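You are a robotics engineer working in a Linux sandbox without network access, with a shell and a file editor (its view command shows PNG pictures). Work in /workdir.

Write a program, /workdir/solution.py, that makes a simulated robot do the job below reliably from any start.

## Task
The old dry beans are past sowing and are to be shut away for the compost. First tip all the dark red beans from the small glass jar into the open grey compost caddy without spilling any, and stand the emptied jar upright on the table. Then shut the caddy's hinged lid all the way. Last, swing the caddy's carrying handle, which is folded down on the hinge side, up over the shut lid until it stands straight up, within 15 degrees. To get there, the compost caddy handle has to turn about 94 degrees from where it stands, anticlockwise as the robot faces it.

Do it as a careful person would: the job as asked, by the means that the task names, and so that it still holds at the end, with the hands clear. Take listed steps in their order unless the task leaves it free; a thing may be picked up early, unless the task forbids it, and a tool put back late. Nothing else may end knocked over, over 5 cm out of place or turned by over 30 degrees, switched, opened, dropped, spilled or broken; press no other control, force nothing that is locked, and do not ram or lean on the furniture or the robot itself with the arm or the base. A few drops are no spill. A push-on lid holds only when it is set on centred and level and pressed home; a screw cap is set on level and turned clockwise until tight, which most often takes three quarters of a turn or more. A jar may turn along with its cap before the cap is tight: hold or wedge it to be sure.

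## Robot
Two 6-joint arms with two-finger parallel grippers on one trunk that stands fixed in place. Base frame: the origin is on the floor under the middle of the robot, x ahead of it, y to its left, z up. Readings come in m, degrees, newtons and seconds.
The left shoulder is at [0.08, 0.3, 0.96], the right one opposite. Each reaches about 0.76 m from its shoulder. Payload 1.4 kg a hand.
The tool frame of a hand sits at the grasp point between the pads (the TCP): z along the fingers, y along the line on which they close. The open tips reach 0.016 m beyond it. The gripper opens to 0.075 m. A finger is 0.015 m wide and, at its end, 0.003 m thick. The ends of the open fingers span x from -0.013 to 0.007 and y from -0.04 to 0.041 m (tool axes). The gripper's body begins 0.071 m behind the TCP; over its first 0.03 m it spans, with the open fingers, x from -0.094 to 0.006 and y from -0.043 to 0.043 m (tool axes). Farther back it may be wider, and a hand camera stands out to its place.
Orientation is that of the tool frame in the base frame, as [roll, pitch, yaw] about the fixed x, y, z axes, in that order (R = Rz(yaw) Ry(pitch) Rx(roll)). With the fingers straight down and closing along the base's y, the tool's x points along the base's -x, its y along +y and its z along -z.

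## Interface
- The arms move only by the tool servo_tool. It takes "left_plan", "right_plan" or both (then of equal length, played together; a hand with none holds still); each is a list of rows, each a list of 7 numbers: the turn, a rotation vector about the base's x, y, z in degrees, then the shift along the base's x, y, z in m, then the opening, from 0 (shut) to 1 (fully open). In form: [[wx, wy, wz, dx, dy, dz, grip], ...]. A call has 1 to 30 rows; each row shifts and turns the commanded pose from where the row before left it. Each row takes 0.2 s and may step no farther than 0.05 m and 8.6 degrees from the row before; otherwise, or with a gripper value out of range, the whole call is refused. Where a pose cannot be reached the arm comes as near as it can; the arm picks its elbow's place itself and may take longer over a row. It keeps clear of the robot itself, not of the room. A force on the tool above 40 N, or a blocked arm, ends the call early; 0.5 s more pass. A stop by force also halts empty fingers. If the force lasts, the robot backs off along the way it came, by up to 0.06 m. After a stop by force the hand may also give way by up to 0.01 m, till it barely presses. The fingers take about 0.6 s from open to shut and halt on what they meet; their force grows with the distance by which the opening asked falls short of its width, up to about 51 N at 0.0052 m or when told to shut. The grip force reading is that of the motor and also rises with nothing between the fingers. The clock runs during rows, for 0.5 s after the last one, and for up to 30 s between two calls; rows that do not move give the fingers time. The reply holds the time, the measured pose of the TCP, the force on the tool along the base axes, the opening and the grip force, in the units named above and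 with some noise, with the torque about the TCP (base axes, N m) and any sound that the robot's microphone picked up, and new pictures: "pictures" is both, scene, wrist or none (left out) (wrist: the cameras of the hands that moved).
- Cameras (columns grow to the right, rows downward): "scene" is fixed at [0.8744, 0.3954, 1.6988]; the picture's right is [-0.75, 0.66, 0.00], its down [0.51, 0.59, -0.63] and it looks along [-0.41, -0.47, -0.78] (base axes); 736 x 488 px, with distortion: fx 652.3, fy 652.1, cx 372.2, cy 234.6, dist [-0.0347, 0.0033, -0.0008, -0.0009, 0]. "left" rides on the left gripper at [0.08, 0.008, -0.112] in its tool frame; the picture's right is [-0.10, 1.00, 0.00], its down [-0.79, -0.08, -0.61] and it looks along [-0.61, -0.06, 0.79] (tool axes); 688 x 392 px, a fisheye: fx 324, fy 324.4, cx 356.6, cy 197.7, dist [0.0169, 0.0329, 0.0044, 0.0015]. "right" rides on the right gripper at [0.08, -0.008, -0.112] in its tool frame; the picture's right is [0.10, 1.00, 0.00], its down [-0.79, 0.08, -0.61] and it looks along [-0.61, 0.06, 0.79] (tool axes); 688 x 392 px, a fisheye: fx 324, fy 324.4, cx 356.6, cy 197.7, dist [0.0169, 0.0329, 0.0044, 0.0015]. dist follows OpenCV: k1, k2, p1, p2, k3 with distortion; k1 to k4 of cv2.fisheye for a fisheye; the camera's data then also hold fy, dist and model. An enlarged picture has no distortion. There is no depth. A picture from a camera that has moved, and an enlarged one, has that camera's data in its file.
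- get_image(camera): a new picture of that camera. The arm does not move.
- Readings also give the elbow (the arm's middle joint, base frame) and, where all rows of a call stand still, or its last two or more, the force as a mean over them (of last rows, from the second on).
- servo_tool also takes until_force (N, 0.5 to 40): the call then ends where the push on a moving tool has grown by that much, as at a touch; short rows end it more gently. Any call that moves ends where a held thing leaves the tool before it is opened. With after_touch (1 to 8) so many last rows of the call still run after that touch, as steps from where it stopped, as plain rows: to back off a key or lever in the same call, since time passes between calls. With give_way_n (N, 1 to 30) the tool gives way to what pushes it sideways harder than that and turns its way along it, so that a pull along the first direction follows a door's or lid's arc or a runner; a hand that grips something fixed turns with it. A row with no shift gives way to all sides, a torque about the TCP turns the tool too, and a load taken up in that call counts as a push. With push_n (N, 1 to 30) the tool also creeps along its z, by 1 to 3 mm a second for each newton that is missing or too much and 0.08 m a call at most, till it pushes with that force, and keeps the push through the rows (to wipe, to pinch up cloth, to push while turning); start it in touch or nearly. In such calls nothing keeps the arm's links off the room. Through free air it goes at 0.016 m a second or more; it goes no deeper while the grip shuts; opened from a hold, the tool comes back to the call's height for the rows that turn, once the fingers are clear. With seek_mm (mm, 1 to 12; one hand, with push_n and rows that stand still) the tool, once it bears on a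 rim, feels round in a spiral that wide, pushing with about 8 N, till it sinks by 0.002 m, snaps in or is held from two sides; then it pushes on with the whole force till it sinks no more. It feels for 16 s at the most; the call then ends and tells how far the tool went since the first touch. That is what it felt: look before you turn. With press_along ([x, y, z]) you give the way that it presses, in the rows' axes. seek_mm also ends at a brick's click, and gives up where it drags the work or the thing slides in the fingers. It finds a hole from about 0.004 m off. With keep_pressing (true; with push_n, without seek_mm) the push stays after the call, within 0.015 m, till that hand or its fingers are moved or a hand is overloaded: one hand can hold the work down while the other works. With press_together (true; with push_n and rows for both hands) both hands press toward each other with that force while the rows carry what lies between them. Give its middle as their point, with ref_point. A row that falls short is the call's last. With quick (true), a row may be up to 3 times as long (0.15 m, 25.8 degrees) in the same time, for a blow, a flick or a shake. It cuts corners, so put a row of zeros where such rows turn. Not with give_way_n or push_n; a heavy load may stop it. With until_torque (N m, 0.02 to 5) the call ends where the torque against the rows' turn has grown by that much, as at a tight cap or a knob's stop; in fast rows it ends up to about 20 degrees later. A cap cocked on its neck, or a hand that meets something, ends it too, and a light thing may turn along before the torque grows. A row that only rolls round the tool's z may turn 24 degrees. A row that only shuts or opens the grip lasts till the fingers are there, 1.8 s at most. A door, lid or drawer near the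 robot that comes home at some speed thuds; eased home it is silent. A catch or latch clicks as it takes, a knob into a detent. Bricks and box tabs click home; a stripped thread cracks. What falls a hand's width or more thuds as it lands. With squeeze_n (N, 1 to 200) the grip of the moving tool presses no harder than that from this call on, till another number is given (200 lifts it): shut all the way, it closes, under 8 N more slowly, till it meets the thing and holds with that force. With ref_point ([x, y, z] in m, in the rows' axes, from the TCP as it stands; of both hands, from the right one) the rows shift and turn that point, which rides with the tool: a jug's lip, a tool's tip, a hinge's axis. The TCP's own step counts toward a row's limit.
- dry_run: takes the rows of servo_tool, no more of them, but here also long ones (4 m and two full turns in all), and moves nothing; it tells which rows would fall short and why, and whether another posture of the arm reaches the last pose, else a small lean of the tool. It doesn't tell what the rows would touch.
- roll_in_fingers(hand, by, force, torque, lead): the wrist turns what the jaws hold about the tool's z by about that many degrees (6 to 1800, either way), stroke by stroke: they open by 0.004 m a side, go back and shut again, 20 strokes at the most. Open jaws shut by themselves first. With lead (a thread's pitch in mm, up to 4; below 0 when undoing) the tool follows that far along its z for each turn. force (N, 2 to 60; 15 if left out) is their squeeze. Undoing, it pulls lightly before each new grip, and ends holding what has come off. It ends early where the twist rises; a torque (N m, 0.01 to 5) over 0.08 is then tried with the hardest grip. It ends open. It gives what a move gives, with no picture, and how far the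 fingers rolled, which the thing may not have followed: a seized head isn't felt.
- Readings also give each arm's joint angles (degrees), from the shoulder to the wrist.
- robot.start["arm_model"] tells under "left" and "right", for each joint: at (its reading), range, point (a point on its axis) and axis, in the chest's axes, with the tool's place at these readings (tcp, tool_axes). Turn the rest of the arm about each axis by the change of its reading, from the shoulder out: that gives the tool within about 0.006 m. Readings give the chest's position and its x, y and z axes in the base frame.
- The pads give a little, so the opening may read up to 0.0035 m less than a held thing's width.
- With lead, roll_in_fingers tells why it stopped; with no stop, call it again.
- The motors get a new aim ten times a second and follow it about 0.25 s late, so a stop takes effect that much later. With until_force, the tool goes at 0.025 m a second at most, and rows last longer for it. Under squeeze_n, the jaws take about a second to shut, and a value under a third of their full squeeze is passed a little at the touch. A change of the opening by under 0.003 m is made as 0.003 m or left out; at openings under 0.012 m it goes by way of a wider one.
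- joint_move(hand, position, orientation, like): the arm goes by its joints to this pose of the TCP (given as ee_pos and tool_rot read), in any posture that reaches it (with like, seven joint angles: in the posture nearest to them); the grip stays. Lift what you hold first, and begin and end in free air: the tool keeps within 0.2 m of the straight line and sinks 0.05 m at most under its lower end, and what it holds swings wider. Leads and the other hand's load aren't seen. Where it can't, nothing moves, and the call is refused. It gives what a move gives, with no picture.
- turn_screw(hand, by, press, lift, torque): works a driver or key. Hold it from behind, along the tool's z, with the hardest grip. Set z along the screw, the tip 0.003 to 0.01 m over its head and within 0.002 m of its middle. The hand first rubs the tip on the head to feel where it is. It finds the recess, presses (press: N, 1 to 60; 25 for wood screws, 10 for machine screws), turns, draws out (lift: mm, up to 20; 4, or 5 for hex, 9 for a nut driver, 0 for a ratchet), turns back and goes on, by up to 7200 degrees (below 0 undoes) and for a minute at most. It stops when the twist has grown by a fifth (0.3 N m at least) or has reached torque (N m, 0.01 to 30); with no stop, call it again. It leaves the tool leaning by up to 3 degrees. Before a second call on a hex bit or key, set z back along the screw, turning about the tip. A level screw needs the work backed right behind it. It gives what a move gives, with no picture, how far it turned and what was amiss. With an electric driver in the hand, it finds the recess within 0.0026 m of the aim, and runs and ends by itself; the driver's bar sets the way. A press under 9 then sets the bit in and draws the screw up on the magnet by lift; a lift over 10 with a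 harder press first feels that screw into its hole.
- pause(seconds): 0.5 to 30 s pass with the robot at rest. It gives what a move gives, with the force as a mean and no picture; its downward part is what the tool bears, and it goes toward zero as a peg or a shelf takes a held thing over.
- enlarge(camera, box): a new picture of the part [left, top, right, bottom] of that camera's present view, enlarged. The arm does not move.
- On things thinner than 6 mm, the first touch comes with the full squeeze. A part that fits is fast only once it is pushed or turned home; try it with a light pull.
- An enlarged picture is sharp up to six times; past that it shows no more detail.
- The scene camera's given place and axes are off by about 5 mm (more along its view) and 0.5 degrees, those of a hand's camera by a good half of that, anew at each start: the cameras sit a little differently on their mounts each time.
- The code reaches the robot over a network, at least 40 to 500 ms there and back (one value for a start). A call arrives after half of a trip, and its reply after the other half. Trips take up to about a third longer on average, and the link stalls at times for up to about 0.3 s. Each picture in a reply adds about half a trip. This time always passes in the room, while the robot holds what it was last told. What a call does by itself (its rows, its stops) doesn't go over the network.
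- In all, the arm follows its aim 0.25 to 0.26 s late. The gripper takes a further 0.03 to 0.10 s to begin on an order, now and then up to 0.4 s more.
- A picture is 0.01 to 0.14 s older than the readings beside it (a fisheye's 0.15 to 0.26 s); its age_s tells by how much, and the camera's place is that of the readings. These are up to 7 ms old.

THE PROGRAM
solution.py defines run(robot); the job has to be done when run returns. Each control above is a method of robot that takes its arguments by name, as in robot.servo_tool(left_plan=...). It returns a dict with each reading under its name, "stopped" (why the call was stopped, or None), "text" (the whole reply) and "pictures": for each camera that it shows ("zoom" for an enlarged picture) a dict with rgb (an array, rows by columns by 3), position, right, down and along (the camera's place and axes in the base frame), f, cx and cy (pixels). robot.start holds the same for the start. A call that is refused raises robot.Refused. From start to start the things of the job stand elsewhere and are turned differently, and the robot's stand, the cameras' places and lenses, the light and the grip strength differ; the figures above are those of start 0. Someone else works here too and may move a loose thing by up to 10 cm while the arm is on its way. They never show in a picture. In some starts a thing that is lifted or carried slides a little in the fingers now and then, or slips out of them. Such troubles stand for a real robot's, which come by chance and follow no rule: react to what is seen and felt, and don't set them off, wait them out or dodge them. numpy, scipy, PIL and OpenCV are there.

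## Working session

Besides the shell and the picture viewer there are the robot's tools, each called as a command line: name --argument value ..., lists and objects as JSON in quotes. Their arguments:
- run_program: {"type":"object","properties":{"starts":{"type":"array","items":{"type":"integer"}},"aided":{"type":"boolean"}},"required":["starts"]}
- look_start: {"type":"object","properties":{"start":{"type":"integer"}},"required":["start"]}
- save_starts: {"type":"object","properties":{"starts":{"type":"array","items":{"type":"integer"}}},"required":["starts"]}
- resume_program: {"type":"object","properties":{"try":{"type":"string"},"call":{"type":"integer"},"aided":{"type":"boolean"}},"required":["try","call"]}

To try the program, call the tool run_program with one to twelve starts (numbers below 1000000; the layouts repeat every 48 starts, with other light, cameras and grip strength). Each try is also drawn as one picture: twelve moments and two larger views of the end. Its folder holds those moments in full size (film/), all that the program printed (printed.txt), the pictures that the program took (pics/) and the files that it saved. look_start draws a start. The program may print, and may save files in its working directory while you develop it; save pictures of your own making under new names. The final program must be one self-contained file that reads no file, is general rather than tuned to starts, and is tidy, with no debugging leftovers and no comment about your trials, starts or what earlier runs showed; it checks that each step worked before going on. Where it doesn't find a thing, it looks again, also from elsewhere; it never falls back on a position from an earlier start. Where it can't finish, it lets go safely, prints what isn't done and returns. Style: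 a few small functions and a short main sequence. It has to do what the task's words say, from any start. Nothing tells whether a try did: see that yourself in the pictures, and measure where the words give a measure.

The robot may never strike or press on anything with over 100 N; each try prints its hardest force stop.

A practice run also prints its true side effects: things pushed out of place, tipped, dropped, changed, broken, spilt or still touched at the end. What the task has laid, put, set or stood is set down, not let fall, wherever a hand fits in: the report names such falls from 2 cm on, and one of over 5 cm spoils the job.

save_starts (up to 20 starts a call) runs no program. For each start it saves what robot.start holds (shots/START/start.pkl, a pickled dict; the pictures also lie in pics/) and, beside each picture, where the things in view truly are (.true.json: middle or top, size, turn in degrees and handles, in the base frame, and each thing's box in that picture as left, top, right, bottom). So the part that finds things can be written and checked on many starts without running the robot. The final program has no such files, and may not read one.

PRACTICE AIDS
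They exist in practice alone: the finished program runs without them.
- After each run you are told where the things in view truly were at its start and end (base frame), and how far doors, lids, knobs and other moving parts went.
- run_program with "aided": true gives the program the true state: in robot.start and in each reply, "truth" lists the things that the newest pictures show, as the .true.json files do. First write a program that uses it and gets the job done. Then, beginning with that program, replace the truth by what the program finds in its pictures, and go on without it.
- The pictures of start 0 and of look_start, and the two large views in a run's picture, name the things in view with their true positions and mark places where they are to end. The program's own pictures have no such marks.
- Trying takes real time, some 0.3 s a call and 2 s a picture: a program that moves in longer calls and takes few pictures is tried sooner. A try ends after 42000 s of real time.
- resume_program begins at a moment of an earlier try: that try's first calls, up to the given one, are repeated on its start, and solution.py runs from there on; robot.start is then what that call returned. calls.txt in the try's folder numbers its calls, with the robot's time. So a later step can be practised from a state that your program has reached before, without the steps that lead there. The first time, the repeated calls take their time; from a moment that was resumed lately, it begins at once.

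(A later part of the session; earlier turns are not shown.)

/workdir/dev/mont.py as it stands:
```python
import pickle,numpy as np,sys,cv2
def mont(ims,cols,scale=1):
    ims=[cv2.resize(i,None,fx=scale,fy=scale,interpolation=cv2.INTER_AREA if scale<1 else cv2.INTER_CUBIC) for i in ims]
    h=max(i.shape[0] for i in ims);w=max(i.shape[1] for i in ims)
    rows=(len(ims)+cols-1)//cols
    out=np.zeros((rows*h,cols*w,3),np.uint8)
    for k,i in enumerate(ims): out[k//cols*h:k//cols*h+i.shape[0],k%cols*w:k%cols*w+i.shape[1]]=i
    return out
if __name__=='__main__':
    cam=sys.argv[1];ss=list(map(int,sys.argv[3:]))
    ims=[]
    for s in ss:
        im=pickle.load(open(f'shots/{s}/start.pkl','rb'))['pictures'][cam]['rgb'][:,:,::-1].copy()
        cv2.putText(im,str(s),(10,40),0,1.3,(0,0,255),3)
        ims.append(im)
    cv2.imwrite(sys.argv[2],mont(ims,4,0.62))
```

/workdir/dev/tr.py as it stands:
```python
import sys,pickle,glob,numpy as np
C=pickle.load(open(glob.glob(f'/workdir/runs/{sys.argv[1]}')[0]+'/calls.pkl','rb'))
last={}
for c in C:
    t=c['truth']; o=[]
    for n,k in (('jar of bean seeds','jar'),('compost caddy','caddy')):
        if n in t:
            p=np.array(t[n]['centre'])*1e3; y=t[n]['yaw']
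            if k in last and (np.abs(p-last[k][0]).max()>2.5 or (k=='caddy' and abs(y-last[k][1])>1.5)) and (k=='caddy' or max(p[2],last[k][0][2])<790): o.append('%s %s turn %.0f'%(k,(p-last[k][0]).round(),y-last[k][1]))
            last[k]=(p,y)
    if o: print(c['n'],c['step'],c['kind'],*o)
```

```bash
cd /workdir/dev; cat src/d_motion.py
```

```text
from b_vision import *
from c_plan import *


# ---------------------------------------------------------------- moving

class Arm:
    """One arm. Its goal is the posture wanted; its aim lies off that by what the soft joints give."""

    def __init__(self, robot, hand):
        self.robot, self.hand, self.reply = robot, hand, robot.start
        self.goal = self.aim = self.posture
        self.trim, self.load, self.opening, self.jar, self.clicked = 0, 0.0, OPEN, None, False

    @property
    def pose(self):
        axes = Rotation.from_euler("xyz", self.reply[self.hand + "_tool_rot"], degrees=True).as_matrix()
        return frame(self.reply[self.hand + "_ee_pos"], axes)

    @property
    def posture(self):
        return posture(self.hand, self.pose)

    @property
    def target(self):
        return tool_at(self.hand, self.goal)

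    @property
    def width(self):
        return self.reply[self.hand + "_gripper_width"]

    @property
    def shape(self):
        return hand_balls(self.width, self.jar)

    @property
    def has_lost_jar(self):
        return self.jar is not None and self.width < 0.05

    def send(self, rows, **options):
        rows = [[*map(float, step), self.opening / OPEN] for step in rows]
        self.reply = self.robot.servo_tool(**{self.hand + "_plan": rows}, **options)
        self.clicked |= "click" in self.reply["text"]
        trouble = self.reply["stopped"] or "out of reach" in self.reply["text"] and "fell short of a pose"
        if trouble:
            self.goal, self.aim, self.trim = self.posture, self.posture, 0
            raise Hitch(f"the {self.hand} arm {trouble}")

    def follow(self, path, pace=1.0):
        """Go through these postures, easing in and out."""
        self.goal, path = path[-1], resample([self.goal, *path], np.linspace(0, len(path), 4 * len(path) + 4))
        aims = np.vstack([self.aim, np.clip(path + self.load * levers(self.hand, path)[..., 2] / STIFFNESS + self.trim, LOW, HIGH)])
        poses = tool_at(self.hand, aims)
        sizes = [max(np.linalg.norm(step[:3]) / 7, np.linalg.norm(step[3:]) / 0.04, 1e-6) for step in map(row, poses, poses[1:])]
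        run = np.r_[0, np.cumsum(sizes)]
        t = np.linspace(0, 1, int(1.5 * run[-1] / pace) + 3)
        poses = tool_at(self.hand, resample(aims, np.interp(run[-1] * t * t * (3 - 2 * t), run, np.arange(len(run)))))
        rows = list(map(row, poses, poses[1:]))
        for part in np.array_split(rows, -(-len(rows) // 30)):
            self.send(part)
        self.aim = aims[-1]
        if self.has_lost_jar:
            raise Hitch("the jar has slipped out of the fingers")

    def glide(self, pose, pace=0.4):
        """Go to a pose in a straight line."""
        start = self.target
        steps = np.outer(np.linspace(0.2, 1, 5), row(start, pose))
        axes = Rotation.from_rotvec(steps[:, :3], degrees=True).as_matrix() @ start[:3, :3]
        self.follow(posture(self.hand, frame(start[:3, 3] + steps[:, 3:], axes)), pace)

    def travel(self, goal, solids, pace=1.0):
        """Go to a posture round the solids."""
        self.trim = 0
        self.follow(plan_route(self.hand, self.goal, goal, self.shape, solids, self.jar), pace)

    def settle(self, within=0.003):
        """Trim the aim until friction and sag no longer keep the tool from its goal."""
        ways = levers(self.hand, self.goal)
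        for gain in (0.8, 1.0, 1.0, 1.2, 1.2, 1.2):
            if apart(self.pose, self.target) < within:
                return
            mend = ways @ np.linalg.solve(ways.T @ ways + 0.004 * np.eye(3), (self.target - self.pose)[:3, 3])
            self.trim = np.clip(self.trim + gain * mend, -0.06, 0.06)
            self.follow([self.goal])
        if apart(self.pose, self.target) > within + 0.008:
            self.relax()
            raise Hitch(f"something holds the {self.hand} arm back")

    def relax(self):
        """Stop pushing on whatever the tool touches."""
        self.goal, self.trim = self.posture, 0
        self.follow([self.goal])

    def grip(self, opening, squeeze=200):
        self.opening = opening
        self.send(np.zeros((3, 6)), squeeze_n=squeeze)

    def park(self, solids):
        if np.abs(self.goal - PARK[self.hand]).max() < 0.01:
            return
        self.travel(PARK[self.hand], solids)
        angles = Rotation.from_matrix(self.target[:3, :3]).as_euler("xyz", degrees=True)
        self.reply = self.robot.joint_move(hand=self.hand, position=self.target[:3, 3].tolist(), orientation=angles.tolist())


class Scene:
    """The robot's arms, and what it knows of the caddy and the jar."""

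    def __init__(self, robot):
        self.robot, self.arms = robot, [Arm(robot, hand) for hand in BASE]
        self.caddy = self.jar = None
        self.lid, self.handle, self.pours, self.emptied = LID_OPEN, HANDLE_DOWN, 0, False

    @property
    def carrier(self):
        return next((arm for arm in self.arms if arm.jar is not None), None)

    def solids(self, lid=True, handle=True, jar=True):
        solids = []
        if self.caddy is not None:
            solids += body_solids(self.caddy) + lid * lid_solids(self.caddy, self.lid) + handle * handle_solids(self.caddy, self.handle)
        if jar and self.jar is not None and not self.carrier:
            solids += jar_solids(self.jar)
        return solids + TRUNK + PLANTS

    def view(self, camera="scene", picture=None):
        picture = picture or self.robot.get_image(camera=camera)["pictures"][camera]
        return View(picture, [arm_balls(arm.hand, arm.posture, hand_balls(arm.width)) for arm in self.arms])

    def close_up(self, view, centre, radius):
        u, v = view.project(centre)
        half = radius * view.pixels_per_metre(centre)
        rows, columns = view.light.shape
        box = np.clip([u - 1.5 * half, v - half, u + 1.5 * half, v + half], 0, [columns, rows] * 2)
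        return self.view(picture=self.robot.enlarge(camera="scene", box=box.astype(int).tolist())["pictures"]["zoom"])

    def update(self, view, things):
        """Bring these things ("caddy", "jar") up to date from a view; return those that are still to be found.

        The caddy can hide the jar, so a jar that has been seen counts as found until a hand misses it.
        """
        missing = set(things)
        if "caddy" in things:
            handle, yaws = self.handle, rad(np.arange(0, 360, 10))
            if not self.lid:  # Shut, it looks the same from the front and from the back.
                handle, yaws = None, np.arctan2(self.caddy[1, 0], self.caddy[0, 0]) + rad(np.arange(-50, 60, 10))
            found = [] if self.caddy is None else [fit_caddy(view, self.caddy, self.lid, handle)]
            if not found or found[0][1] < 0.45:
                found.append(spot_caddy(view, self.lid, handle, yaws))
            pose, score = max(found, key=lambda one: one[1])
            if score > 0.35:
                self.caddy = pose
                missing.remove("caddy")
        if "jar" in things:
            pose = spot_jar(view, self.solids(handle=False, jar=False))
            self.jar = self.jar if pose is None else pose
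            if self.jar is not None:
                missing.remove("jar")
        return missing

    def confirm(self, *things):
        """Look again, and object if one of the things has been moved."""
        before = [getattr(self, name) for name in things]
        self.update(self.view(), things)
        for name, pose in zip(things, before):
            if apart(pose, getattr(self, name)) > 0.015:
                raise Hitch(f"the {name} has moved")

    def locate(self, *things):
        """Find the things: from the scene camera, then with the arms out of its way, then through each hand."""
        missing = self.update(self.view(), things)
        if missing and not self.carrier:
            self.park()
            missing = self.update(self.view(), missing)
            for bearing, lookout, (arm, inward) in product(rad([10, -25, 40]), LOOKOUTS, zip(self.arms[::-1], (1, -1))):
                goal = np.r_[inward * bearing, lookout]
                if missing and gaps(arm.hand, goal, arm.shape, self.solids()).min() > 0.04:
                    arm.travel(goal, self.solids())
                    missing = self.update(self.view(arm.hand), missing)
                    arm.park(self.solids())
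        if missing:
            raise Hitch("no camera shows the " + " and the ".join(missing))

    def park(self, but=None):
        for arm in self.arms:
            if arm is not but:
                arm.park(self.solids())

    def cheapest(self, plan):
        """The arm for which plan(hand) costs least, and that plan; the other arm makes way."""
        arm, (poses, cost) = min(((arm, plan(arm.hand)) for arm in self.arms), key=lambda pair: pair[1][1])
        if cost > 60:
            raise Hitch("neither arm reaches there")
        self.park(but=arm)
        return arm, poses


# ---------------------------------------------------------------- the jar

def sight_jar(scene, view, guess, slack):
    """Where the standing jar is, as a hand's own camera sees it; without its beans it shows less clearly."""
    pose, score = fit_jar(view, guess, scene.solids(handle=False, jar=False), [slack, slack, 0.025], [0.06, 0.06, 0])
    if score < (0.33 if scene.pours else 0.55):
        raise Hitch("the jar doesn't stand where the hand expects it")
    return frame(place(pose, 0.06 * UP[None])[0] - 0.06 * UP)


def between_pads(jar):
    """A jar's pose in the tool frame, lined up as the pads hold it, with its x pointing away from the hand."""
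    middle, axis = place(jar, 0.06 * UP[None])[0] * [1, 0, 1], unit(jar[:3, 2] * [1, 0, 1])
    return frame(middle - 0.06 * axis, np.array([np.cross(Y, axis), Y, axis]).T)


def sight_held_jar(arm, view):
    """Note how the jar now sits in the fingers."""
    pose, score = fit_jar(view, arm.pose @ arm.jar, [], [0.012, 0.006, 0.015], [0.03, 0.2, 0])
    if score > 0.5:
        arm.jar = between_pads(inverse(arm.pose) @ pose)


def face_jar(scene):
    """Bring an open hand to where it looks down at the jar; return the arm."""
    arm, hold = scene.cheapest(lambda hand: plan_grasp(hand, scene.jar, scene.solids(jar=False)))
    near = posture(arm.hand, shift(z=0.07) @ backed(scene.jar @ hold, 0.15) @ turn(Y, rad(25)))
    arm.grip(OPEN)
    arm.travel(plan_look(arm.hand, near, scene.jar[:3, 3] + 0.03 * UP, 0.31, scene.solids()), scene.solids())
    return arm


def find_jar(scene):
    """Face the jar and see where it stands by now; return the arm and the jar's pose for that hand."""
    scene.locate("caddy", "jar")
    arm = face_jar(scene)
    scene.confirm("caddy", "jar")
    guess, scene.jar = scene.jar, scene.jar if scene.pours else None
    jar = sight_jar(scene, scene.view(arm.hand), guess, 0.04 if scene.pours else 0.12)
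    scene.jar = standing(*jar[:2, 3])
    return arm, jar


def take_jar(scene):
    """Close a hand on the jar, steering by its camera, and lift it just off the table; return the arm."""
    arm, jar = find_jar(scene)
    hold, _ = plan_grasp(arm.hand, jar, scene.solids(jar=False))
    arm.travel(posture(arm.hand, backed(jar @ hold, 0.1)), scene.solids(), pace=0.7)
    try:
        for back, slack in ((0.09, 0.03), (0.045, 0.015), (0, 0.008)):
            arm.glide(backed(jar @ hold, back))
            arm.settle()
            jar = sight_jar(scene, scene.view(arm.hand), jar, slack)
            if back > 0.05:
                hold, _ = plan_grasp(arm.hand, jar, scene.solids(jar=False))
        arm.glide(jar @ hold)
        arm.settle()
        arm.grip(0)
        if not 0.055 < arm.width < 0.071:
            raise Hitch("the fingers have missed the jar")
        jar = sight_jar(scene, scene.view(arm.hand), jar, 0.008)
    except Hitch:
        let_go(arm)
        raise
    arm.jar = between_pads(inverse(arm.pose) @ jar)
    scene.jar, arm.load, arm.trim = arm.pose @ arm.jar, FULL_JAR, 0
    arm.glide(shift(z=0.02) @ backed(arm.pose, 0.004), pace=0.2)
    arm.settle(0.007)
    return arm


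def let_go(arm):
    arm.jar, arm.load = None, 0.0
    arm.grip(OPEN)
    arm.glide(backed(arm.target, 0.09))
    arm.glide(shift(z=0.05) @ backed(arm.target, 0.02))


def set_down(scene, arm):
    """Lower the jar onto its place until the table bears it, and let go."""
    rock = scene.jar @ shift(JAR_R) @ turn(Y, rad(np.arange(0, 16))) @ shift(-JAR_R) @ inverse(arm.jar)
    clear = gaps(arm.hand, posture(arm.hand, rock), hand_balls(arm.width), [table_top(scene.jar[2, 3])])[:, 0]
    down = rock[np.argmax(clear >= min(0.004, clear.max()))]
    arm.glide(shift(z=0.02) @ down)
    arm.settle()
    arm.load = 0.0
    for depth in np.arange(0.003, 0.04, 0.006):
        height = arm.pose[2, 3]
        arm.glide(shift(z=-depth) @ down, pace=0.1)
        if height - arm.pose[2, 3] < 0.002:
            break
    arm.relax()
    let_go(arm)


def pick_up(scene):
    """Lift the jar; one that only the fingertips reach is first stood nearer and taken again."""
    arm = take_jar(scene)
    if inverse(arm.jar)[0, 3] < -0.009:
        scene.jar = plan_rest(arm.hand, scene.jar, inverse(side_grip(0, rad(24), 0.062, 0.015)), scene.solids())
        set_down(scene, arm)
        arm = take_jar(scene)
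    arm.glide(shift(z=0.03) @ backed(arm.target, 0.015))
    return arm


def sight_caddy(scene, arm, view, guess, slack):
    """The caddy's pose as the hand's own camera sees it."""
    held = [] if arm.jar is None else jar_solids(arm.pose @ arm.jar)
    pose, score = fit_near_caddy(view, guess, scene.lid, scene.handle, slack, held)
    if score < 0.55:
        raise Hitch("the caddy doesn't stand where the hand expects it")
    return pose


def lined_up(caddy, seen, point):
    """The caddy's pose, shifted so that a point of it lies where it was seen."""
    return frame(place(seen, point[None])[0] - place(caddy, point[None])[0]) @ caddy


def pour(scene, arm):
    """Tip the jar over the caddy's opening, slowly, and right it again."""
    sight_held_jar(arm, scene.view(arm.hand))
    jars, _ = plan_pour(arm.hand, scene.caddy, arm.jar, scene.solids(), POUR_TO + scene.pours * rad(4))
    arm.travel(posture(arm.hand, jars[0] @ inverse(arm.jar)), scene.solids(), pace=0.7)
    arm.settle(0.006)
    scene.confirm("caddy")
    view = scene.view(arm.hand)
    sight_held_jar(arm, view)
    caddy = lined_up(scene.caddy, sight_caddy(scene, arm, view, scene.caddy, 0.03), RIM * UP)
    path = posture(arm.hand, caddy @ inverse(scene.caddy) @ jars @ inverse(arm.jar))
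    for part, pace in ((path[:5], 0.4), (path[5:11], 0.25), (path[11:], 0.15)):
        arm.follow(part, pace)
        arm.settle(0.006)
    scene.pours, scene.emptied, arm.load = scene.pours + 1, True, EMPTY_JAR
    arm.send(np.zeros((6, 6)))
    arm.follow(path[::-1], pace=0.6)


def put_back(scene, arm):
    """Stand the jar where it stood, or as near to there as there is room."""
    scene.jar = plan_rest(arm.hand, scene.jar, arm.jar, scene.solids())
    arm.travel(posture(arm.hand, shift(z=0.05) @ backed(scene.jar @ inverse(arm.jar), 0.02)), scene.solids(), pace=0.7)
    sight_held_jar(arm, scene.view(arm.hand))
    set_down(scene, arm)


def empty_jar(scene):
    """Tip the beans into the caddy and put the jar back; then see that it stands there empty."""
    if not scene.emptied:
        pour(scene, scene.carrier or pick_up(scene))
    if scene.carrier:
        put_back(scene, scene.carrier)
    view = scene.view(face_jar(scene).hand)
    if bean_area(view, sight_jar(scene, view, scene.jar, 0.04)) > 3e-5:
        scene.emptied = False
        raise Hitch("there are beans left in the jar")


# ---------------------------------------------------------------- the lid and the handle

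def nudge_lid(scene):
    scene.locate("caddy")
    arm, poses = scene.cheapest(lambda hand: plan_nudge(hand, scene.caddy, scene.solids(lid=False) + [table_top()]))
    path = posture(arm.hand, poses)
    arm.grip(0)
    arm.travel(path[0], scene.solids())
    scene.confirm("caddy")
    arm.follow(path[1:], pace=0.5)
    view = scene.view()
    scene.lid = max((0, LID_OPEN), key=lambda lid: fit_caddy(view, scene.caddy, lid, scene.handle)[1])
    if scene.lid:
        arm.follow(path[::-1], pace=0.5)
        raise Hitch("the lid hasn't come down")


def press_lid(scene):
    if any(arm.clicked for arm in scene.arms):
        return
    scene.locate("caddy")
    arm, pose = scene.cheapest(lambda hand: plan_press(hand, scene.caddy, scene.solids(lid=False) + [table_top()]))
    arm.grip(0)
    arm.travel(posture(arm.hand, shift(z=0.04) @ pose), scene.solids())
    scene.confirm("caddy")
    try:
        arm.glide(pose, pace=0.2)
        for force in (3, 6, 9, 12, 16, 21, 27, 34):
            if not arm.clicked:
                arm.load = -force
                arm.follow([arm.goal], pace=0.3)
    finally:
        arm.load = 0.0
        arm.glide(shift(z=0.05) @ pose)
    if not arm.clicked:
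        raise Hitch("the lid's catch hasn't clicked")


def measure_handle(scene):
    view = scene.view()
    scene.update(view, ["caddy"])
    view = scene.close_up(view, scene.caddy[:3, 3] + 0.18 * UP, 0.2)
    scene.handle = handle_angle(view, fit_caddy(view, scene.caddy, scene.lid, None)[0], scene.lid)
    return scene.handle


def face_handle(scene, arm, fork):
    """Bring the open fingers up to the strap, steering by the hand's camera; return the caddy's pose for that hand."""
    arm.grip(WIDE)
    near = posture(arm.hand, scene.caddy @ fork @ shift(z=-0.07))
    arm.travel(plan_look(arm.hand, near, scene.caddy[:3, 3] + 0.14 * UP, 0.36, scene.solids()), scene.solids())
    scene.confirm("caddy")
    seen = sight_caddy(scene, arm, scene.view(arm.hand), scene.caddy, 0.045)
    caddy = lined_up(scene.caddy, seen, fork[:3, 3])
    arm.travel(posture(arm.hand, caddy @ fork @ shift(z=-0.07)), displaced(scene.solids(), caddy @ inverse(scene.caddy)))
    seen = sight_caddy(scene, arm, scene.view(arm.hand), seen, 0.02)
    arm.glide(lined_up(scene.caddy, seen, fork[:3, 3]) @ fork @ shift(z=-0.04))
    arm.settle()
    return lined_up(scene.caddy, sight_caddy(scene, arm, scene.view(arm.hand), seen, 0.008), fork[:3, 3])


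def swing_handle(scene, arm, caddy, swing):
    """Swing the handle up between fingers that don't pinch it, so that the arm's errors can't drag the caddy."""
    arm.glide(caddy @ swing[0], pace=0.25)
    arm.grip(FORK, squeeze=10)
    if arm.width > FORK + 0.0025:
        arm.grip(arm.width + 0.005)
    arm.trim = 0
    arm.follow(posture(arm.hand, caddy @ swing[1:]), pace=0.4)
    scene.handle = 0
    for _ in range(3):
        arm.settle(0.005)
        if not rad(4) < abs(measure_handle(scene)) < rad(25):
            break
        arm.glide(handle_frame(caddy, -scene.handle) @ inverse(handle_frame(caddy, 0)) @ arm.target, pace=0.3)


def handle_stands(scene):
    scene.park()
    return abs(measure_handle(scene)) < rad(9)


def raise_handle(scene):
    if handle_stands(scene):
        return
    arm, swing = scene.cheapest(lambda hand: plan_swing(hand, scene.caddy, scene.handle, scene.solids(handle=False) + [table_top()]))
    caddy = face_handle(scene, arm, swing[0])
    try:
        swing_handle(scene, arm, caddy, swing)
    finally:
        arm.grip(WIDE)
        arm.glide(arm.target @ shift(z=-0.07))
    if not handle_stands(scene):
        raise Hitch("the handle doesn't stand straight up")


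# ---------------------------------------------------------------- the job

def clear_view(scene):
    scene.update(scene.view(picture=scene.robot.start["pictures"]["scene"]), ["caddy", "jar"])
    scene.park()


def withdraw(scene):
    if scene.carrier:
        put_back(scene, scene.carrier)
    scene.park()


def note_slip(scene):
    """If the jar has slipped out, expect it under the hand, and lift the fingers clear of it."""
    arm = scene.carrier
    if arm and arm.has_lost_jar:
        scene.jar = standing(*(arm.pose @ arm.jar)[:2, 3])
        arm.jar, arm.load = None, 0.0
        arm.glide(shift(z=0.04) @ arm.target)


def persist(step, scene, patience=6):
    """Try a step until it works, but less often if the arm runs into something; say whether it did."""
    while patience > 0:
        try:
            note_slip(scene)
            step(scene)
            return True
        except (Hitch, scene.robot.Refused) as hitch:
            print(f"{step.__name__}: {hitch}")
            patience -= 2 if "force" in str(hitch) or "blocked" in str(hitch) else 1
    return False


STEPS = [(clear_view, "moving the arms out of the camera's way"),
         (empty_jar, "tipping all the beans into the caddy and standing the jar on the table"),
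         (nudge_lid, "lowering the lid"), (press_lid, "pressing the lid shut"), (raise_handle, "standing the handle straight up")]


def run(robot):
    scene = Scene(robot)
    for done, (step, _) in enumerate(STEPS):
        if not persist(step, scene):
            print("Not done:", "; ".join(words for _, words in STEPS[done:]))
            break
    persist(withdraw, scene)
```

```bash
cd /workdir/dev; cat wrap.py; cat build.py; cat sm.py; cat cl.py; cat g8.py; ls /workdir/runs | tail -15
```

```text
"""Logging harness round main.py (development only)."""
import sys,pickle,time,traceback,functools,numpy as np
sys.path.insert(0,'/workdir/dev')
import main as M
OUT=sys.stdout
M.print=lambda *a:(print(' '.join(map(str,a))[:110]),log('PRINT',*a))
np.set_printoptions(precision=3,suppress=True,linewidth=200)
LOG=open('log.txt','w'); REC=[]; S={}; CALLS=[]; LIMIT=330
class Enough(BaseException): pass
def log(*a): print('%5.1f'%S.get('t',0),*a,file=LOG,flush=True)
def truth(name):
    return S.get('truth',{}).get(name)
class Spy:
    def __init__(s,r): s.r=r; s.start=r.start; s.Refused=r.Refused; s.note(r.start,'start'); s.n=0
    def note(s,o,what):
        S['t']=o.get('time_s',S.get('t',0))
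        for t in o.get('truth') or []: S.setdefault('truth',{})[t['name']]=t
        ex=[l for l in o['text'].split('\n') if l and not l.startswith(('time_s','left_','right_','chest')) and 'allow a turn' not in l and 'stops so far' not in l] if what in('servo_tool','joint_move') else []
        if ex: log('   !',S.get('n'),[e[:230] for e in ex if 'picture' not in e and 'truth' not in e])
    def __getattr__(s,k):
        def f(**kw):
            o=getattr(s.r,k)(**kw); s.n+=1; S['n']=s.n; s.note(o,k); CALLS.append(dict(n=s.n,kind=k,step=S.get('step'),kw=kw,o={a:b for a,b in o.items() if a not in('pictures','arm_model')},truth=dict(S.get('truth',{}))))
            if s.n>=LIMIT: raise Enough()
            return o
        return f
def hook(owner,name,after):
    f=getattr(owner,name)
    @functools.wraps(f)
    def g(*a,**k):
        t=time.time(); o=f(*a,**k); after(o,time.time()-t,*a,**k); return o
    setattr(owner,name,g)
def tj():
    t=truth('jar of bean seeds'); return None if t is None else np.array(t['centre'])
def tc():
    c,l=truth('compost caddy'),truth('compost caddy lid')
    if c is None: return None
    d=np.array(l['pivot'][:2])-c['centre'][:2]; return M.standing(*c['centre'][:2],np.arctan2(d[1],d[0]))
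def mm(v): return (np.asarray(v)*1000).round().astype(int)
def ej(p): return mm(p[:3,3]+.043*p[:3,2]-tj()) if tj() is not None and p is not None else None
def ec(p):
    if tc() is None or p is None: return None
    r=M.row(tc(),p); return np.r_[mm(r[3:]),round(r[2])]
def now(n): t=truth(n); return t and t['now']
def on_view(v,dt,scene,camera='scene',picture=None):
    a=[a for a in scene.arms if a.hand==camera]; c=scene.carrier
    REC.append(dict(n=S.get('n',0),step=S.get('step'),camera=camera,picture=v.picture,blockers=v.blockers,correction=0,truth=dict(S.get('truth',{})),caddy=scene.caddy,jar=scene.jar,lid=scene.lid,handle=scene.handle,pose=a[0].pose if a else None,held=c and c.pose@c.jar,fits=[]))
    if c: log('   held jar err',ej(c.pose@c.jar),'tilt %.0f'%np.degrees(M.tilt_of(c.pose@c.jar)),(truth('jar of bean seeds') or {}).get('tilt'),'w',c.width)
def install():
    sw=M.Arm.follow
    def fo(a,path,pace=1.0):
        if len(path)==15 and S.get('step')=='raise_handle': S['scene'].view(a.hand)
        sw(a,path,pace)
    M.Arm.follow=fo
    hook(M.Scene,'__init__',lambda o,dt,s,r:S.update(scene=s))
    hook(M.Scene,'view',on_view)
    hook(M.Scene,'update',lambda o,dt,s,v,th:log('update',S.get('n'),sorted(th),'missing',sorted(o),'caddy',ec(s.caddy),'jar',None if s.carrier else ej(s.jar),'scores',[round(float(f[2]),2) for f in REC[-1]['fits']]))
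    hook(M,'fit',lambda o,dt,v,p,*a,**k:REC[-1]['fits'].append((p,o[0],o[1])))
    hook(M,'sight_jar',lambda o,dt,s,v,g,sl:log('empty_jar' if s.emptied else 'sight_jar',S['n'],'moved',mm((o-g)[:3,3]),'err',ej(o),'inhand',mm(M.place(M.inverse(REC[-1]['pose']),(o[:3,3]+[0,0,.06])[None])[0]),'%.2f'%REC[-1]['fits'][-1][2]))
    hook(M,'sight_caddy',lambda o,dt,s,a,v,c,sl:log('sight_caddy',S['n'],'turn',M.row(c,o)[:3].round(),'%.2f'%REC[-1]['fits'][-1][2]))
    hook(M,'lined_up',lambda o,dt,c,se,p:log('   lined_up',mm((o-c)[:3,3]),'err',ec(o)))
    def hj(o,dt,a,v):
        h=M.inverse(a.jar); log('held: pitch %.0f h %.0f d %.0f'%(np.degrees(-np.arcsin(h[2,2])),h[2,3]*1e3,h[0,3]*1e3),'%.2f'%(REC[-1]['fits'] or [[0,0,0]])[-1][2])
    hook(M,'sight_held_jar',hj)
    hook(M,'handle_angle',lambda o,dt,*a:log('handle %.1f'%np.degrees(o),'-','true',now('compost caddy handle'),'lid',now('compost caddy lid')))
    hook(M,'bean_area',lambda o,dt,*a:log('bean_area %.0f mm2'%(o*1e6)))
    for n in ('plan_grasp','plan_nudge','plan_press','plan_swing'): hook(M,n,lambda o,dt,h,*a,n=n:log(n,h,'%.1f'%o[1]))
    hook(M,'plan_rest',lambda o,dt,h,j,*a:log('plan_rest',mm(M.row(j,o)[3:5]),'%.0f'%M.row(j,o)[2]))
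    def pp(o,dt,h,c,j,so,t):
        u=o[0][:,2,:3]; log('plan_pour %.1f'%o[1],'to %.0f'%np.degrees(M.tilt_of(o[0][-1])),'side',np.degrees(np.arctan2(-u[:,1],-u[:,0]))[::4].round(),'gap',mm(M.gaps(h,M.posture(h,o[0]@M.inverse(j)),M.hand_balls(.066,j),so).min()))
    hook(M,'plan_pour',pp)
    hook(M,'plan_route',lambda o,dt,h,a,b,sh,so,j=None:log('route',h,'gap',mm(M.gaps(h,o,sh,so).min()),'table',mm(M.gaps(h,o,sh,[M.table_top()]).min()),'%.1fs'%dt))
    f=M.Arm.settle
    def settle(a,*x,**k):
        n=S['n']; e=mm((a.pose-M.tool_at(a.hand,a.goal))[:3,3]); f(a,*x,**k); log('   settle',e,'->',mm((a.pose-M.tool_at(a.hand,a.goal))[:3,3]),S['n']-n,np.degrees(a.trim+np.zeros(6)).round(1))
    M.Arm.settle=settle
    hook(M.Arm,'grip',lambda o,dt,a,w,**k:log('grip',a.hand,w,'->',a.width))
    for n in ('clear_view','empty_jar','nudge_lid','press_lid','raise_handle','withdraw','set_down','let_go'):
        def mk(f,n=n):
            @functools.wraps(f)
            def g(*a,**k):
                log('==',n,'call',S.get('n',0))
                if n not in('set_down','let_go'): S['step']=n
                try: return f(*a,**k)
                except M.Hitch as e: log('HITCH',n,e); raise
            return g
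        setattr(M,n,mk(getattr(M,n)))
    skip=open('/workdir/dev/skip.txt').read().split()
    M.STEPS[:]=[(getattr(M,f.__name__),w) for f,w in M.STEPS if f.__name__ not in skip]
def run(robot):
    install(); t=time.time()
    try: M.run(Spy(robot))
    except Enough: print('CUT')
    except Exception: log(traceback.format_exc()); print('CRASH',traceback.format_exc()[-300:])
    log('end real %.0f'%(time.time()-t)); pickle.dump(REC,open('rec.pkl','wb')); pickle.dump(CALLS,open('calls.pkl','wb'))
import re
out=''
for f in ('a_base','b_vision','c_plan','d_motion'):
    s=open(f'/workdir/dev/src/{f}.py').read()
    out+=re.sub(r'from [abc]_\w+ import \*\n','',s)
open('/workdir/dev/main.py','w').write(out)
"""one-screen digest of a batch: sm.py 026"""
import sys,pickle,glob,re,subprocess,numpy as np
for d in sorted(glob.glob(f'/workdir/runs/{sys.argv[1]}_start*'),key=lambda d:int(d.split('start')[-1])):
    s=int(d.split('start')[-1]); L=open(d+'/log.txt').read()
    f=lambda p:re.findall(p,L)
    mn=lambda v:min(map(float,v)) if v else -1
    res=[np.linalg.norm(np.array(x.split(),float)) for x in f(r'settle .*-> \[([^\]]*)\]')]
    print(f'## {s} (L{s%48}) jar{mn(f(r"sight_jar.* ([0-9.]+)\n")):.2f} cad{mn(f(r"sight_caddy.* ([0-9.]+)\n")):.2f} held{mn(f(r"held: .* ([0-9.]+)\n")):.2f}','pitch',f(r'held: pitch (\S+)'),'empty',f(r'empty_jar \d.* ([0-9.]+)\n'),'rest',f(r'plan_rest (.*)'),'beans',f(r'bean_area (\d+)'),'pour',f(r'plan_pour (\S+)'),'settle max %.0f'%max(res or [0]),'handle',[(a,b) for a,b in f(r'handle (\S+) \S+ true (\S+)')][1:],sep=' ')
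    for x in f(r'(HITCH.*|Traceback.*)'): print('   ',x[:150])
    t=subprocess.run(['python','/workdir/dev/tr.py',d.split('/')[-1]],capture_output=True,text=True).stdout.strip().split('\n')
    t=[re.sub(r' +',' ',x.replace(' servo_tool','').replace('.','')) for x in t if x and (('caddy' in x) or max(abs(float(v)) for v in re.search(r'\[(.*?)\]',x).group(1).split()[:2])>3.5)]
    if t: print('    moved:','; '.join(t))
import sys,pickle,glob; sys.path.insert(0,'/workdir/dev')
from main import *
np.set_printoptions(precision=0,suppress=True,linewidth=200)
C=pickle.load(open(glob.glob(f'/workdir/runs/{sys.argv[1]}')[0]+'/calls.pkl','rb'))
for c in C[int(sys.argv[2])-1:int(sys.argv[3])]:
    o=c['o']; h=c['kw'].get('hand') or ('left' if 'left_plan' in c['kw'] else 'right' if 'right_plan' in c['kw'] else None)
    if not h: continue
    rows=np.array(c['kw'].get(h+'_plan',np.zeros((1,7))))
    print(c['n'],h[0],len(rows),'d',rows[:,3:6].sum(0)*1e3,rows[:,:3].sum(0),'p',np.array(o[h+'_ee_pos'])*1e3,'F',np.array(o[h+'_contact_force']),'q',np.array(o[h+'_joint angles'])[[0,1,3,4,5,6]],'w%.0f'%(o[h+'_gripper_width']*1e3),(o['stopped'] or '')[15:60],'click'*('click' in o['text']),'OOR'*('out of reach' in o['text']))
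"""handle wrist views: fitted (red), true (blue), model fingertips (yellow)"""
from ov import *
ims=[]
for run in sys.argv[1:]:
  run,_,ns=run.partition(':'); ns=[int(n) for n in ns.split(',') if n]
  for r in load(run):
    if r['step']=='raise_handle' and r['camera']!='scene' and (not ns or r['n'] in ns):
        v=mk(r); t=tcad(r); sets=[]
        f=r['fits'][0][1] if r['fits'] else t
        sets=[(f,caddy_dashes(v,f,0,r['handle'],.005)),(t,caddy_dashes(v,t,0,rad(r['truth']['compost caddy handle']['now']),.012))]
        ims.append(draw(v,sets,.9,edges=False,text='%s %d %.2f'%(run[4:],r['n'],r['fits'][0][2] if r['fits'] else 0)))
cv2.imwrite('v.png',mont(ims[:9],3))
028_start80
028_start81
028_start82
029_start114
029_start121
029_start63
029_start66
029_start79
029_start82
029_start83
029_start84
029_start85
029_start86
029_start87
029_start88
```

```bash
cd /workdir/runs/029_start88; cat printed.txt | head -50; ls; cat log.txt | head -150
```

```text
raise_handle: the handle doesn't stand straight up
calls.pkl
calls.txt
film
film.png
log.txt
pics
printed.txt
rec.pkl
solution.py
  0.0 == clear_view call 0
  0.0 update None ['caddy', 'jar'] missing [] caddy [ -7 -11   0   0] jar [-13 -19   0] scores [0.61, 0.61, 0.27, 0.56, 0.4, 0.25, 0.82]
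  0.0 route left gap 48 table 131 0.9s
  9.0 route right gap 68 table 137 0.5s
 15.4 == empty_jar call 4
 15.4 update 5 ['caddy', 'jar'] missing [] caddy [ -7 -11   0   0] jar [ -4 -18   0] scores [0.61, 0.75]
 15.4 plan_grasp left 21208.1
 15.4 plan_grasp right 0.3
 18.0 grip right 0.075 -> 0.075
 18.0 route right gap 68 table 156 1.2s
 22.4 update 8 ['caddy', 'jar'] missing [] caddy [ -7 -11   0   0] jar [-10 -13   0] scores [0.6, 0.8]
 22.4 sight_jar 9 moved [ 9 26 -5] err [ 0 13 -5] inhand [-41   8 157] 1.06
 22.4 plan_grasp right 0.5
 22.4 route right gap 34 table 33 0.5s
 32.8    settle [-2  3  0] -> [0 0 1] 1 [ 0.2  0.2 -0.4 -0.1 -0.1 -0. ]
 32.8 sight_jar 13 moved [14 -5 -2] err [14  8 -6] inhand [-24   3 105] 0.87
 32.8 plan_grasp right 0.4
 39.3    settle [ 1 -1  1] -> [ 1 -1  1] 0 [ 0.2  0.2 -0.4 -0.1 -0.1 -0. ]
 39.3 sight_jar 15 moved [-7 -3  3] err [ 7  6 -4] inhand [-10  -8  45] 1.04
 41.6    settle [ 1 -1  3] -> [ 1 -1  3] 0 [ 0.2  0.2 -0.4 -0.1 -0.1 -0. ]
 41.6 sight_jar 17 moved [ 1 -7  0] err [ 4  9 -3] inhand [ 2 -1  8] 1.01
 43.2    settle [1 0 2] -> [1 0 2] 0 [ 0.2  0.2 -0.4 -0.1 -0.1 -0. ]
 44.7 grip right 0 -> 0.0658
 44.7 sight_jar 20 moved [ 4 -3  2] err [ 5  6 -2] inhand [2 3 4] 1.00
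 47.6    settle [ 0 -1 -2] -> [ 0 -1 -2] 0 [0. 0. 0. 0. 0. 0.]
 49.3    held jar err [ 3  5 -1] tilt 1 3 w 0.0658
 49.3 held: pitch 19 h 63 d -5 1.10
 49.3 plan_pour 0.8 to 138 side [26. 27. 28. 32. 25.] gap 38
 49.3 route right gap 43 table 32 0.5s
 66.2    settle [-2  0 -1] -> [-2  0 -1] 0 [0. 0. 0. 0. 0. 0.]
 66.2    held jar err [ 2  4 -3] tilt 65 61 w 0.0657
 66.2 update 26 ['caddy'] missing [] caddy [ -7 -11   0   0] jar None scores [0.59]
 66.2    held jar err [ 2  4 -3] tilt 65 61 w 0.0657
 66.2 held: pitch 20 h 64 d -4 1.05
 66.2 sight_caddy 27 turn [-2.  2.  2.] 0.80
 66.2    lined_up [ 3  8 -1] err [-4 -3 -1  0]
 70.9    settle [ 0  1 -2] -> [ 0  1 -2] 0 [0. 0. 0. 0. 0. 0.]
 75.6    settle [ 1  0 -2] -> [ 1  0 -2] 0 [0. 0. 0. 0. 0. 0.]
 87.7    settle [-1 -2  2] -> [-1 -2  2] 0 [0. 0. 0. 0. 0. 0.]
 96.0 plan_rest [0 0] -1
 96.0 route right gap 42 table 32 0.5s
108.5    held jar err [ 0  8 -3] tilt 1 11 w 0.0657
108.5 held: pitch 26 h 64 d -5 0.89
108.5 == set_down call 36
111.7    settle [0 3 2] -> [ 0  2 -1] 1 [-0.2  0.5 -0.4 -0.   0.1  0. ]
117.7 == let_go call 41
119.2 grip right 0.075 -> 0.075
123.9 plan_grasp left 19183.4
123.9 plan_grasp right 0.3
125.5 grip right 0.075 -> 0.075
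125.5 route right gap 72 table 88 0.7s
128.8 empty_jar 47 moved [ 7 -2  0] err [ 2 10 -2] inhand [-71   7 168] 0.68
128.8 bean_area 0 mm2
128.8 == nudge_lid call 47
128.8 update 48 ['caddy'] missing [] caddy [ -7 -12   0   0] jar [-4 12 -1] scores [0.59]
128.8 plan_nudge left 0.0
128.8 plan_nudge right 1.2
128.8 route right gap 68 table 158 0.4s
137.6 grip left 0 -> 0.0
137.6 route left gap 35 table 207 0.4s
144.5 update 53 ['caddy'] missing [] caddy [ -7 -12   0   0] jar [-4 12 -1] scores [0.61]
149.0 == press_lid call 55
149.0 update 56 ['caddy'] missing [] caddy [ -9 -18   0  -1] jar [-4 12 -1] scores [0.47]
149.0 plan_press left 8.8
149.0 plan_press right 2.9
149.0 route left gap 51 table 238 0.7s
162.4 grip right 0 -> 0.0
162.4 route right gap 39 table 241 0.5s
167.8 update 62 ['caddy'] missing [] caddy [-10 -19   0   0] jar [-4 12 -1] scores [0.45]
173.0    ! 65 ['heard: click']
175.0 == raise_handle call 66
175.0 route right gap 49 table 251 1.0s
181.2 update 69 ['caddy'] missing [] caddy [ -9 -17   0   0] jar [-4 12 -1] scores [0.49]
181.2 handle -94.0 - true -94.0 lid -0.0
181.2 plan_swing left 2.0
181.2 plan_swing right 3.2
188.5 grip left 0.037 -> 0.037
188.5 route left gap 68 table 218 1.8s
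198.2 update 74 ['caddy'] missing [] caddy [ -8 -17   0   0] jar [-4 12 -1] scores [0.49]
198.2 sight_caddy 75 turn [-2.  1.  0.] 0.78
198.2    lined_up [11 15 15] err [ 2 -3 15  0]
198.2 route left gap 44 table 144 0.6s
202.4 sight_caddy 77 turn [1. 0. 1.] 0.89
202.4    lined_up [ 9 13  8] err [ 1 -4  8  0]
205.7    settle [-2  3  0] -> [0 1 1] 1 [-0.1  0.3 -0.5  0.1  0.2 -0. ]
205.7 sight_caddy 80 turn [-0.  0.  0.] 0.89
205.7    lined_up [10 14  9] err [ 2 -3  9  0]
210.2 grip left 0.024 -> 0.024
217.8    settle [2 3 5] -> [2 1 3] 1 [-0.2  0.5 -0.1 -0.3 -0.1  0.1]
217.8 update 86 ['caddy'] missing [] caddy [ -8 -11   0   1] jar [-4 12 -1] scores [0.46]
217.8 handle -9.0 - true -9.1 lid -0.0
221.2    settle [-1 -1  3] -> [-1 -1  3] 0 [-0.2  0.5 -0.1 -0.3 -0.1  0.1]
221.2 update 89 ['caddy'] missing [] caddy [ -8 -11   0   2] jar [-4 12 -1] scores [0.44, 0.45, 0.16, 0.12, 0.46, 0.12, 0.07]
221.2 handle -9.0 - true -9.8 lid -0.0
225.9    settle [ 0 -3  3] -> [ 0 -3  3] 0 [-0.2  0.5 -0.1 -0.3 -0.1  0.1]
225.9 update 92 ['caddy'] missing [] caddy [ -8 -11   0   1] jar [-4 12 -1] scores [0.46]
225.9 handle -27.0 - true -28.3 lid -0.0
228.5 grip left 0.037 -> 0.0371
230.8 route left gap 17 table 253 0.9s
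242.6 update 99 ['caddy'] missing [] caddy [ -9 -15   0   0] jar [-4 12 -1] scores [0.51]
242.6 handle -94.0 - true -94.0 lid -0.0
242.6 HITCH raise_handle the handle doesn't stand straight up
242.6 PRINT raise_handle: the handle doesn't stand straight up
242.6 == raise_handle call 100
242.6 update 101 ['caddy'] missing [] caddy [ -9 -15   0   0] jar [-4 12 -1] scores [0.5]
242.6 handle -94.0 - true -94.0 lid -0.0
242.6 plan_swing left 2.1
242.6 plan_swing right 1.8
250.7 grip right 0.037 -> 0.037
250.7 route right gap 59 table 253 0.4s
256.5 update 105 ['caddy'] missing [] caddy [ -9 -15   0   0] jar [-4 12 -1] scores [0.51]
256.5 sight_caddy 106 turn [-2.  2.  3.] 0.89
256.5    lined_up [-2 14 -4] err [-11  -1  -4   0]
256.5 route right gap 38 table 126 0.8s
261.7 sight_caddy 108 turn [-0.  1.  1.] 0.89
261.7    lined_up [ 5 19  7] err [-4  4  7  0]
267.3    settle [-2  1 -6] -> [ 0 -1 -1] 3 [-0.2 -0.5  0.   0.3 -0.2 -0.1]
267.3 sight_caddy 113 turn [-0.  0. -0.] 0.91
267.3    lined_up [ 7 17  5] err [-2  1  5  0]
272.0 grip right 0.024 -> 0.024
279.9    settle [ 1  2 -4] -> [ 1  2 -4] 0 [0. 0. 0. 0. 0. 0.]
279.9 update 119 ['caddy'] missing [] caddy [ -6 -10   0   4] jar [-4 12 -1] scores [0.48]
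279.9 handle -13.5 - true -11.6 lid -0.0
284.9    settle [ 0  2 -6] -> [1 1 0] 1 [-0.1 -0.5 -0.2  0.1 -0.1 -0. ]
284.9 update 123 ['caddy'] missing [] caddy [ -6 -11   0   1] jar [-4 12 -1] scores [0.5]
284.9 handle 3.0 - true 2.5 lid -0.0
287.6 grip right 0.037 -> 0.037
289.8 route right gap 32 table 253 0.4s
295.6 update 129 ['caddy'] missing [] caddy [ -6 -12   0   1] jar [-4 12 -1] scores [0.48]
295.6 handle 3.0 - true 2.5 lid -0.0
295.6 == withdraw call 130
295.6 end real 445
```

```bash
cd /workdir/dev; python cl.py 029_start88 78 98; python tr.py 029_start88; cat ov.py; python g8.py 029_start88
```

```text
78 l 5 d [ -3. -31. -13.] [-0. -0. -0.] p [300. -90. 908.] F [-2.  2.  3.] q [ 48.  24. 144. -60.  45. -97.] w37   
79 l 2 d [ 1. -2.  0.] [-0. -0.  0.] p [301. -92. 908.] F [-2.  4.  2.] q [ 48.  25. 144. -60.  45. -97.] w37   
81 l 7 d [ -2. -38.  -8.] [-0.  0.  0.] p [ 298. -130.  900.] F [-2.  4.  4.] q [ 52.  30. 137. -60.  50. -95.] w37   
82 l 3 d [0. 0. 0.] [0. 0. 0.] p [ 300. -131.  901.] F [-0.  2.  0.] q [ 52.  30. 137. -60.  50. -95.] w24   
84 l 28 d [  16. -122.  119.] [ 42. -17.  16.] p [ 318. -252. 1024.] F [-2.  7. -2.] q [  71.   41.   54.   44.   98. -106.] w24   
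85 l 2 d [-1. -2. -4.] [ 0.  0. -0.] p [ 318. -254. 1022.] F [-0.  6. -2.] q [  71.   42.   53.   44.   98. -106.] w24   
88 l 8 d [ -5.   5. -14.] [ 9.  1. -0.] p [ 310. -252. 1008.] F [-1.  4. -1.] q [  72.   53.   33.   63.  100. -107.] w24   
91 l 8 d [-11.  26. -22.] [ 9.  1. -0.] p [ 301. -228.  987.] F [ 1. -1.  2.] q [  73.   53.   33.   70.  101. -107.] w24   
94 l 3 d [0. 0. 0.] [0. 0. 0.] p [ 301. -227.  986.] F [-1.  4. -1.] q [  73.   53.   33.   70.  101. -107.] w37   
95 l 8 d [-23.  29.  58.] [ 0. -0.  0.] p [ 277. -200. 1027.] F [  3. -10.   2.] q [  74.   48.   33.   78.  102. -105.] w37   
96 l 23 d [161. 428. 132.] [-47.  -3.  91.] p [ 438.  229. 1168.] F [-2. -1. -1.] q [ 19.  -6.  82.  54.  97. -57.] w37   
97 l 23 d [-210.  238.   -2.] [-43. -48.  79.] p [ 226.  467. 1168.] F [ 1. -1.  2.] q [-45. -60. 130.  26.  90.  -1.] w37   
98 l 1 d [0. 0. 0.] [0. 0. 0.] p [ 226.  467. 1168.] F [ 2. -1.  2.] q [-45. -60. 130.  26.  90.  -1.] w37   
16 empty_jar servo_tool jar [  4. -10.   0.] turn 15
19 empty_jar servo_tool jar [3. 1. 1.] turn 2
40 empty_jar servo_tool jar [ 2. -5.  1.] turn 0
42 empty_jar servo_tool jar [ 3. -2. -3.] turn 4
84 raise_handle servo_tool caddy [ 3. -8.  0.] turn 3
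117 raise_handle servo_tool caddy [ 1. -1.  0.] turn -2
118 raise_handle servo_tool caddy [ 1. -3.  0.] turn -2
import sys,pickle,glob; sys.path.insert(0,'/workdir/dev')
from main import *
from mont import mont
np.set_printoptions(precision=1,suppress=True,linewidth=200)
def load(run): return pickle.load(open(glob.glob(f'/workdir/runs/{run}')[0]+'/rec.pkl','rb'))
def mk(r): return View(r['picture'],r['blockers'])
def tcad(r):
    c,l=r['truth']['compost caddy'],r['truth']['compost caddy lid']; d=np.array(l['pivot'][:2])-c['centre'][:2]; return standing(*c['centre'][:2],np.arctan2(d[1],d[0]))
def draw(v,sets,k=1.0,edges=True,text=''):
    im=v.picture['rgb'][:,:,::-1].copy()
    if edges: im[v.edges.min(2)==0]=(0,170,0)
    im=cv2.resize(im,None,fx=k,fy=k,interpolation=cv2.INTER_CUBIC)
    for (pose,d),col in zip(sets,[(0,0,255),(255,80,0),(0,255,255)]):
        for u,w in zip(*v.project(place(pose,d[:,0]))): cv2.circle(im,(int((u+.5)*k),int((w+.5)*k)),1,col,-1)
    cv2.putText(im,text,(5,22),0,.7,(0,255,255),2); return im
if __name__=='__main__':
    ims=[]
    for run in sys.argv[1:]:
      for r in load(run):
        if r['step']=='raise_handle' and r['camera']!='scene' and r['fits']:
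            v=mk(r); g,f,sc=r['fits'][0]; t=tcad(r)
            ims.append(draw(v,[(f,caddy_dashes(v,f,0,r['handle'],.005)),(t,caddy_dashes(v,t,0,rad(r['truth']['compost caddy handle']['now']),.01))],.95,text='%s %d %.2f'%(run,r['n'],sc)))
    cv2.imwrite('v.png',mont(ims[:12],3))
```

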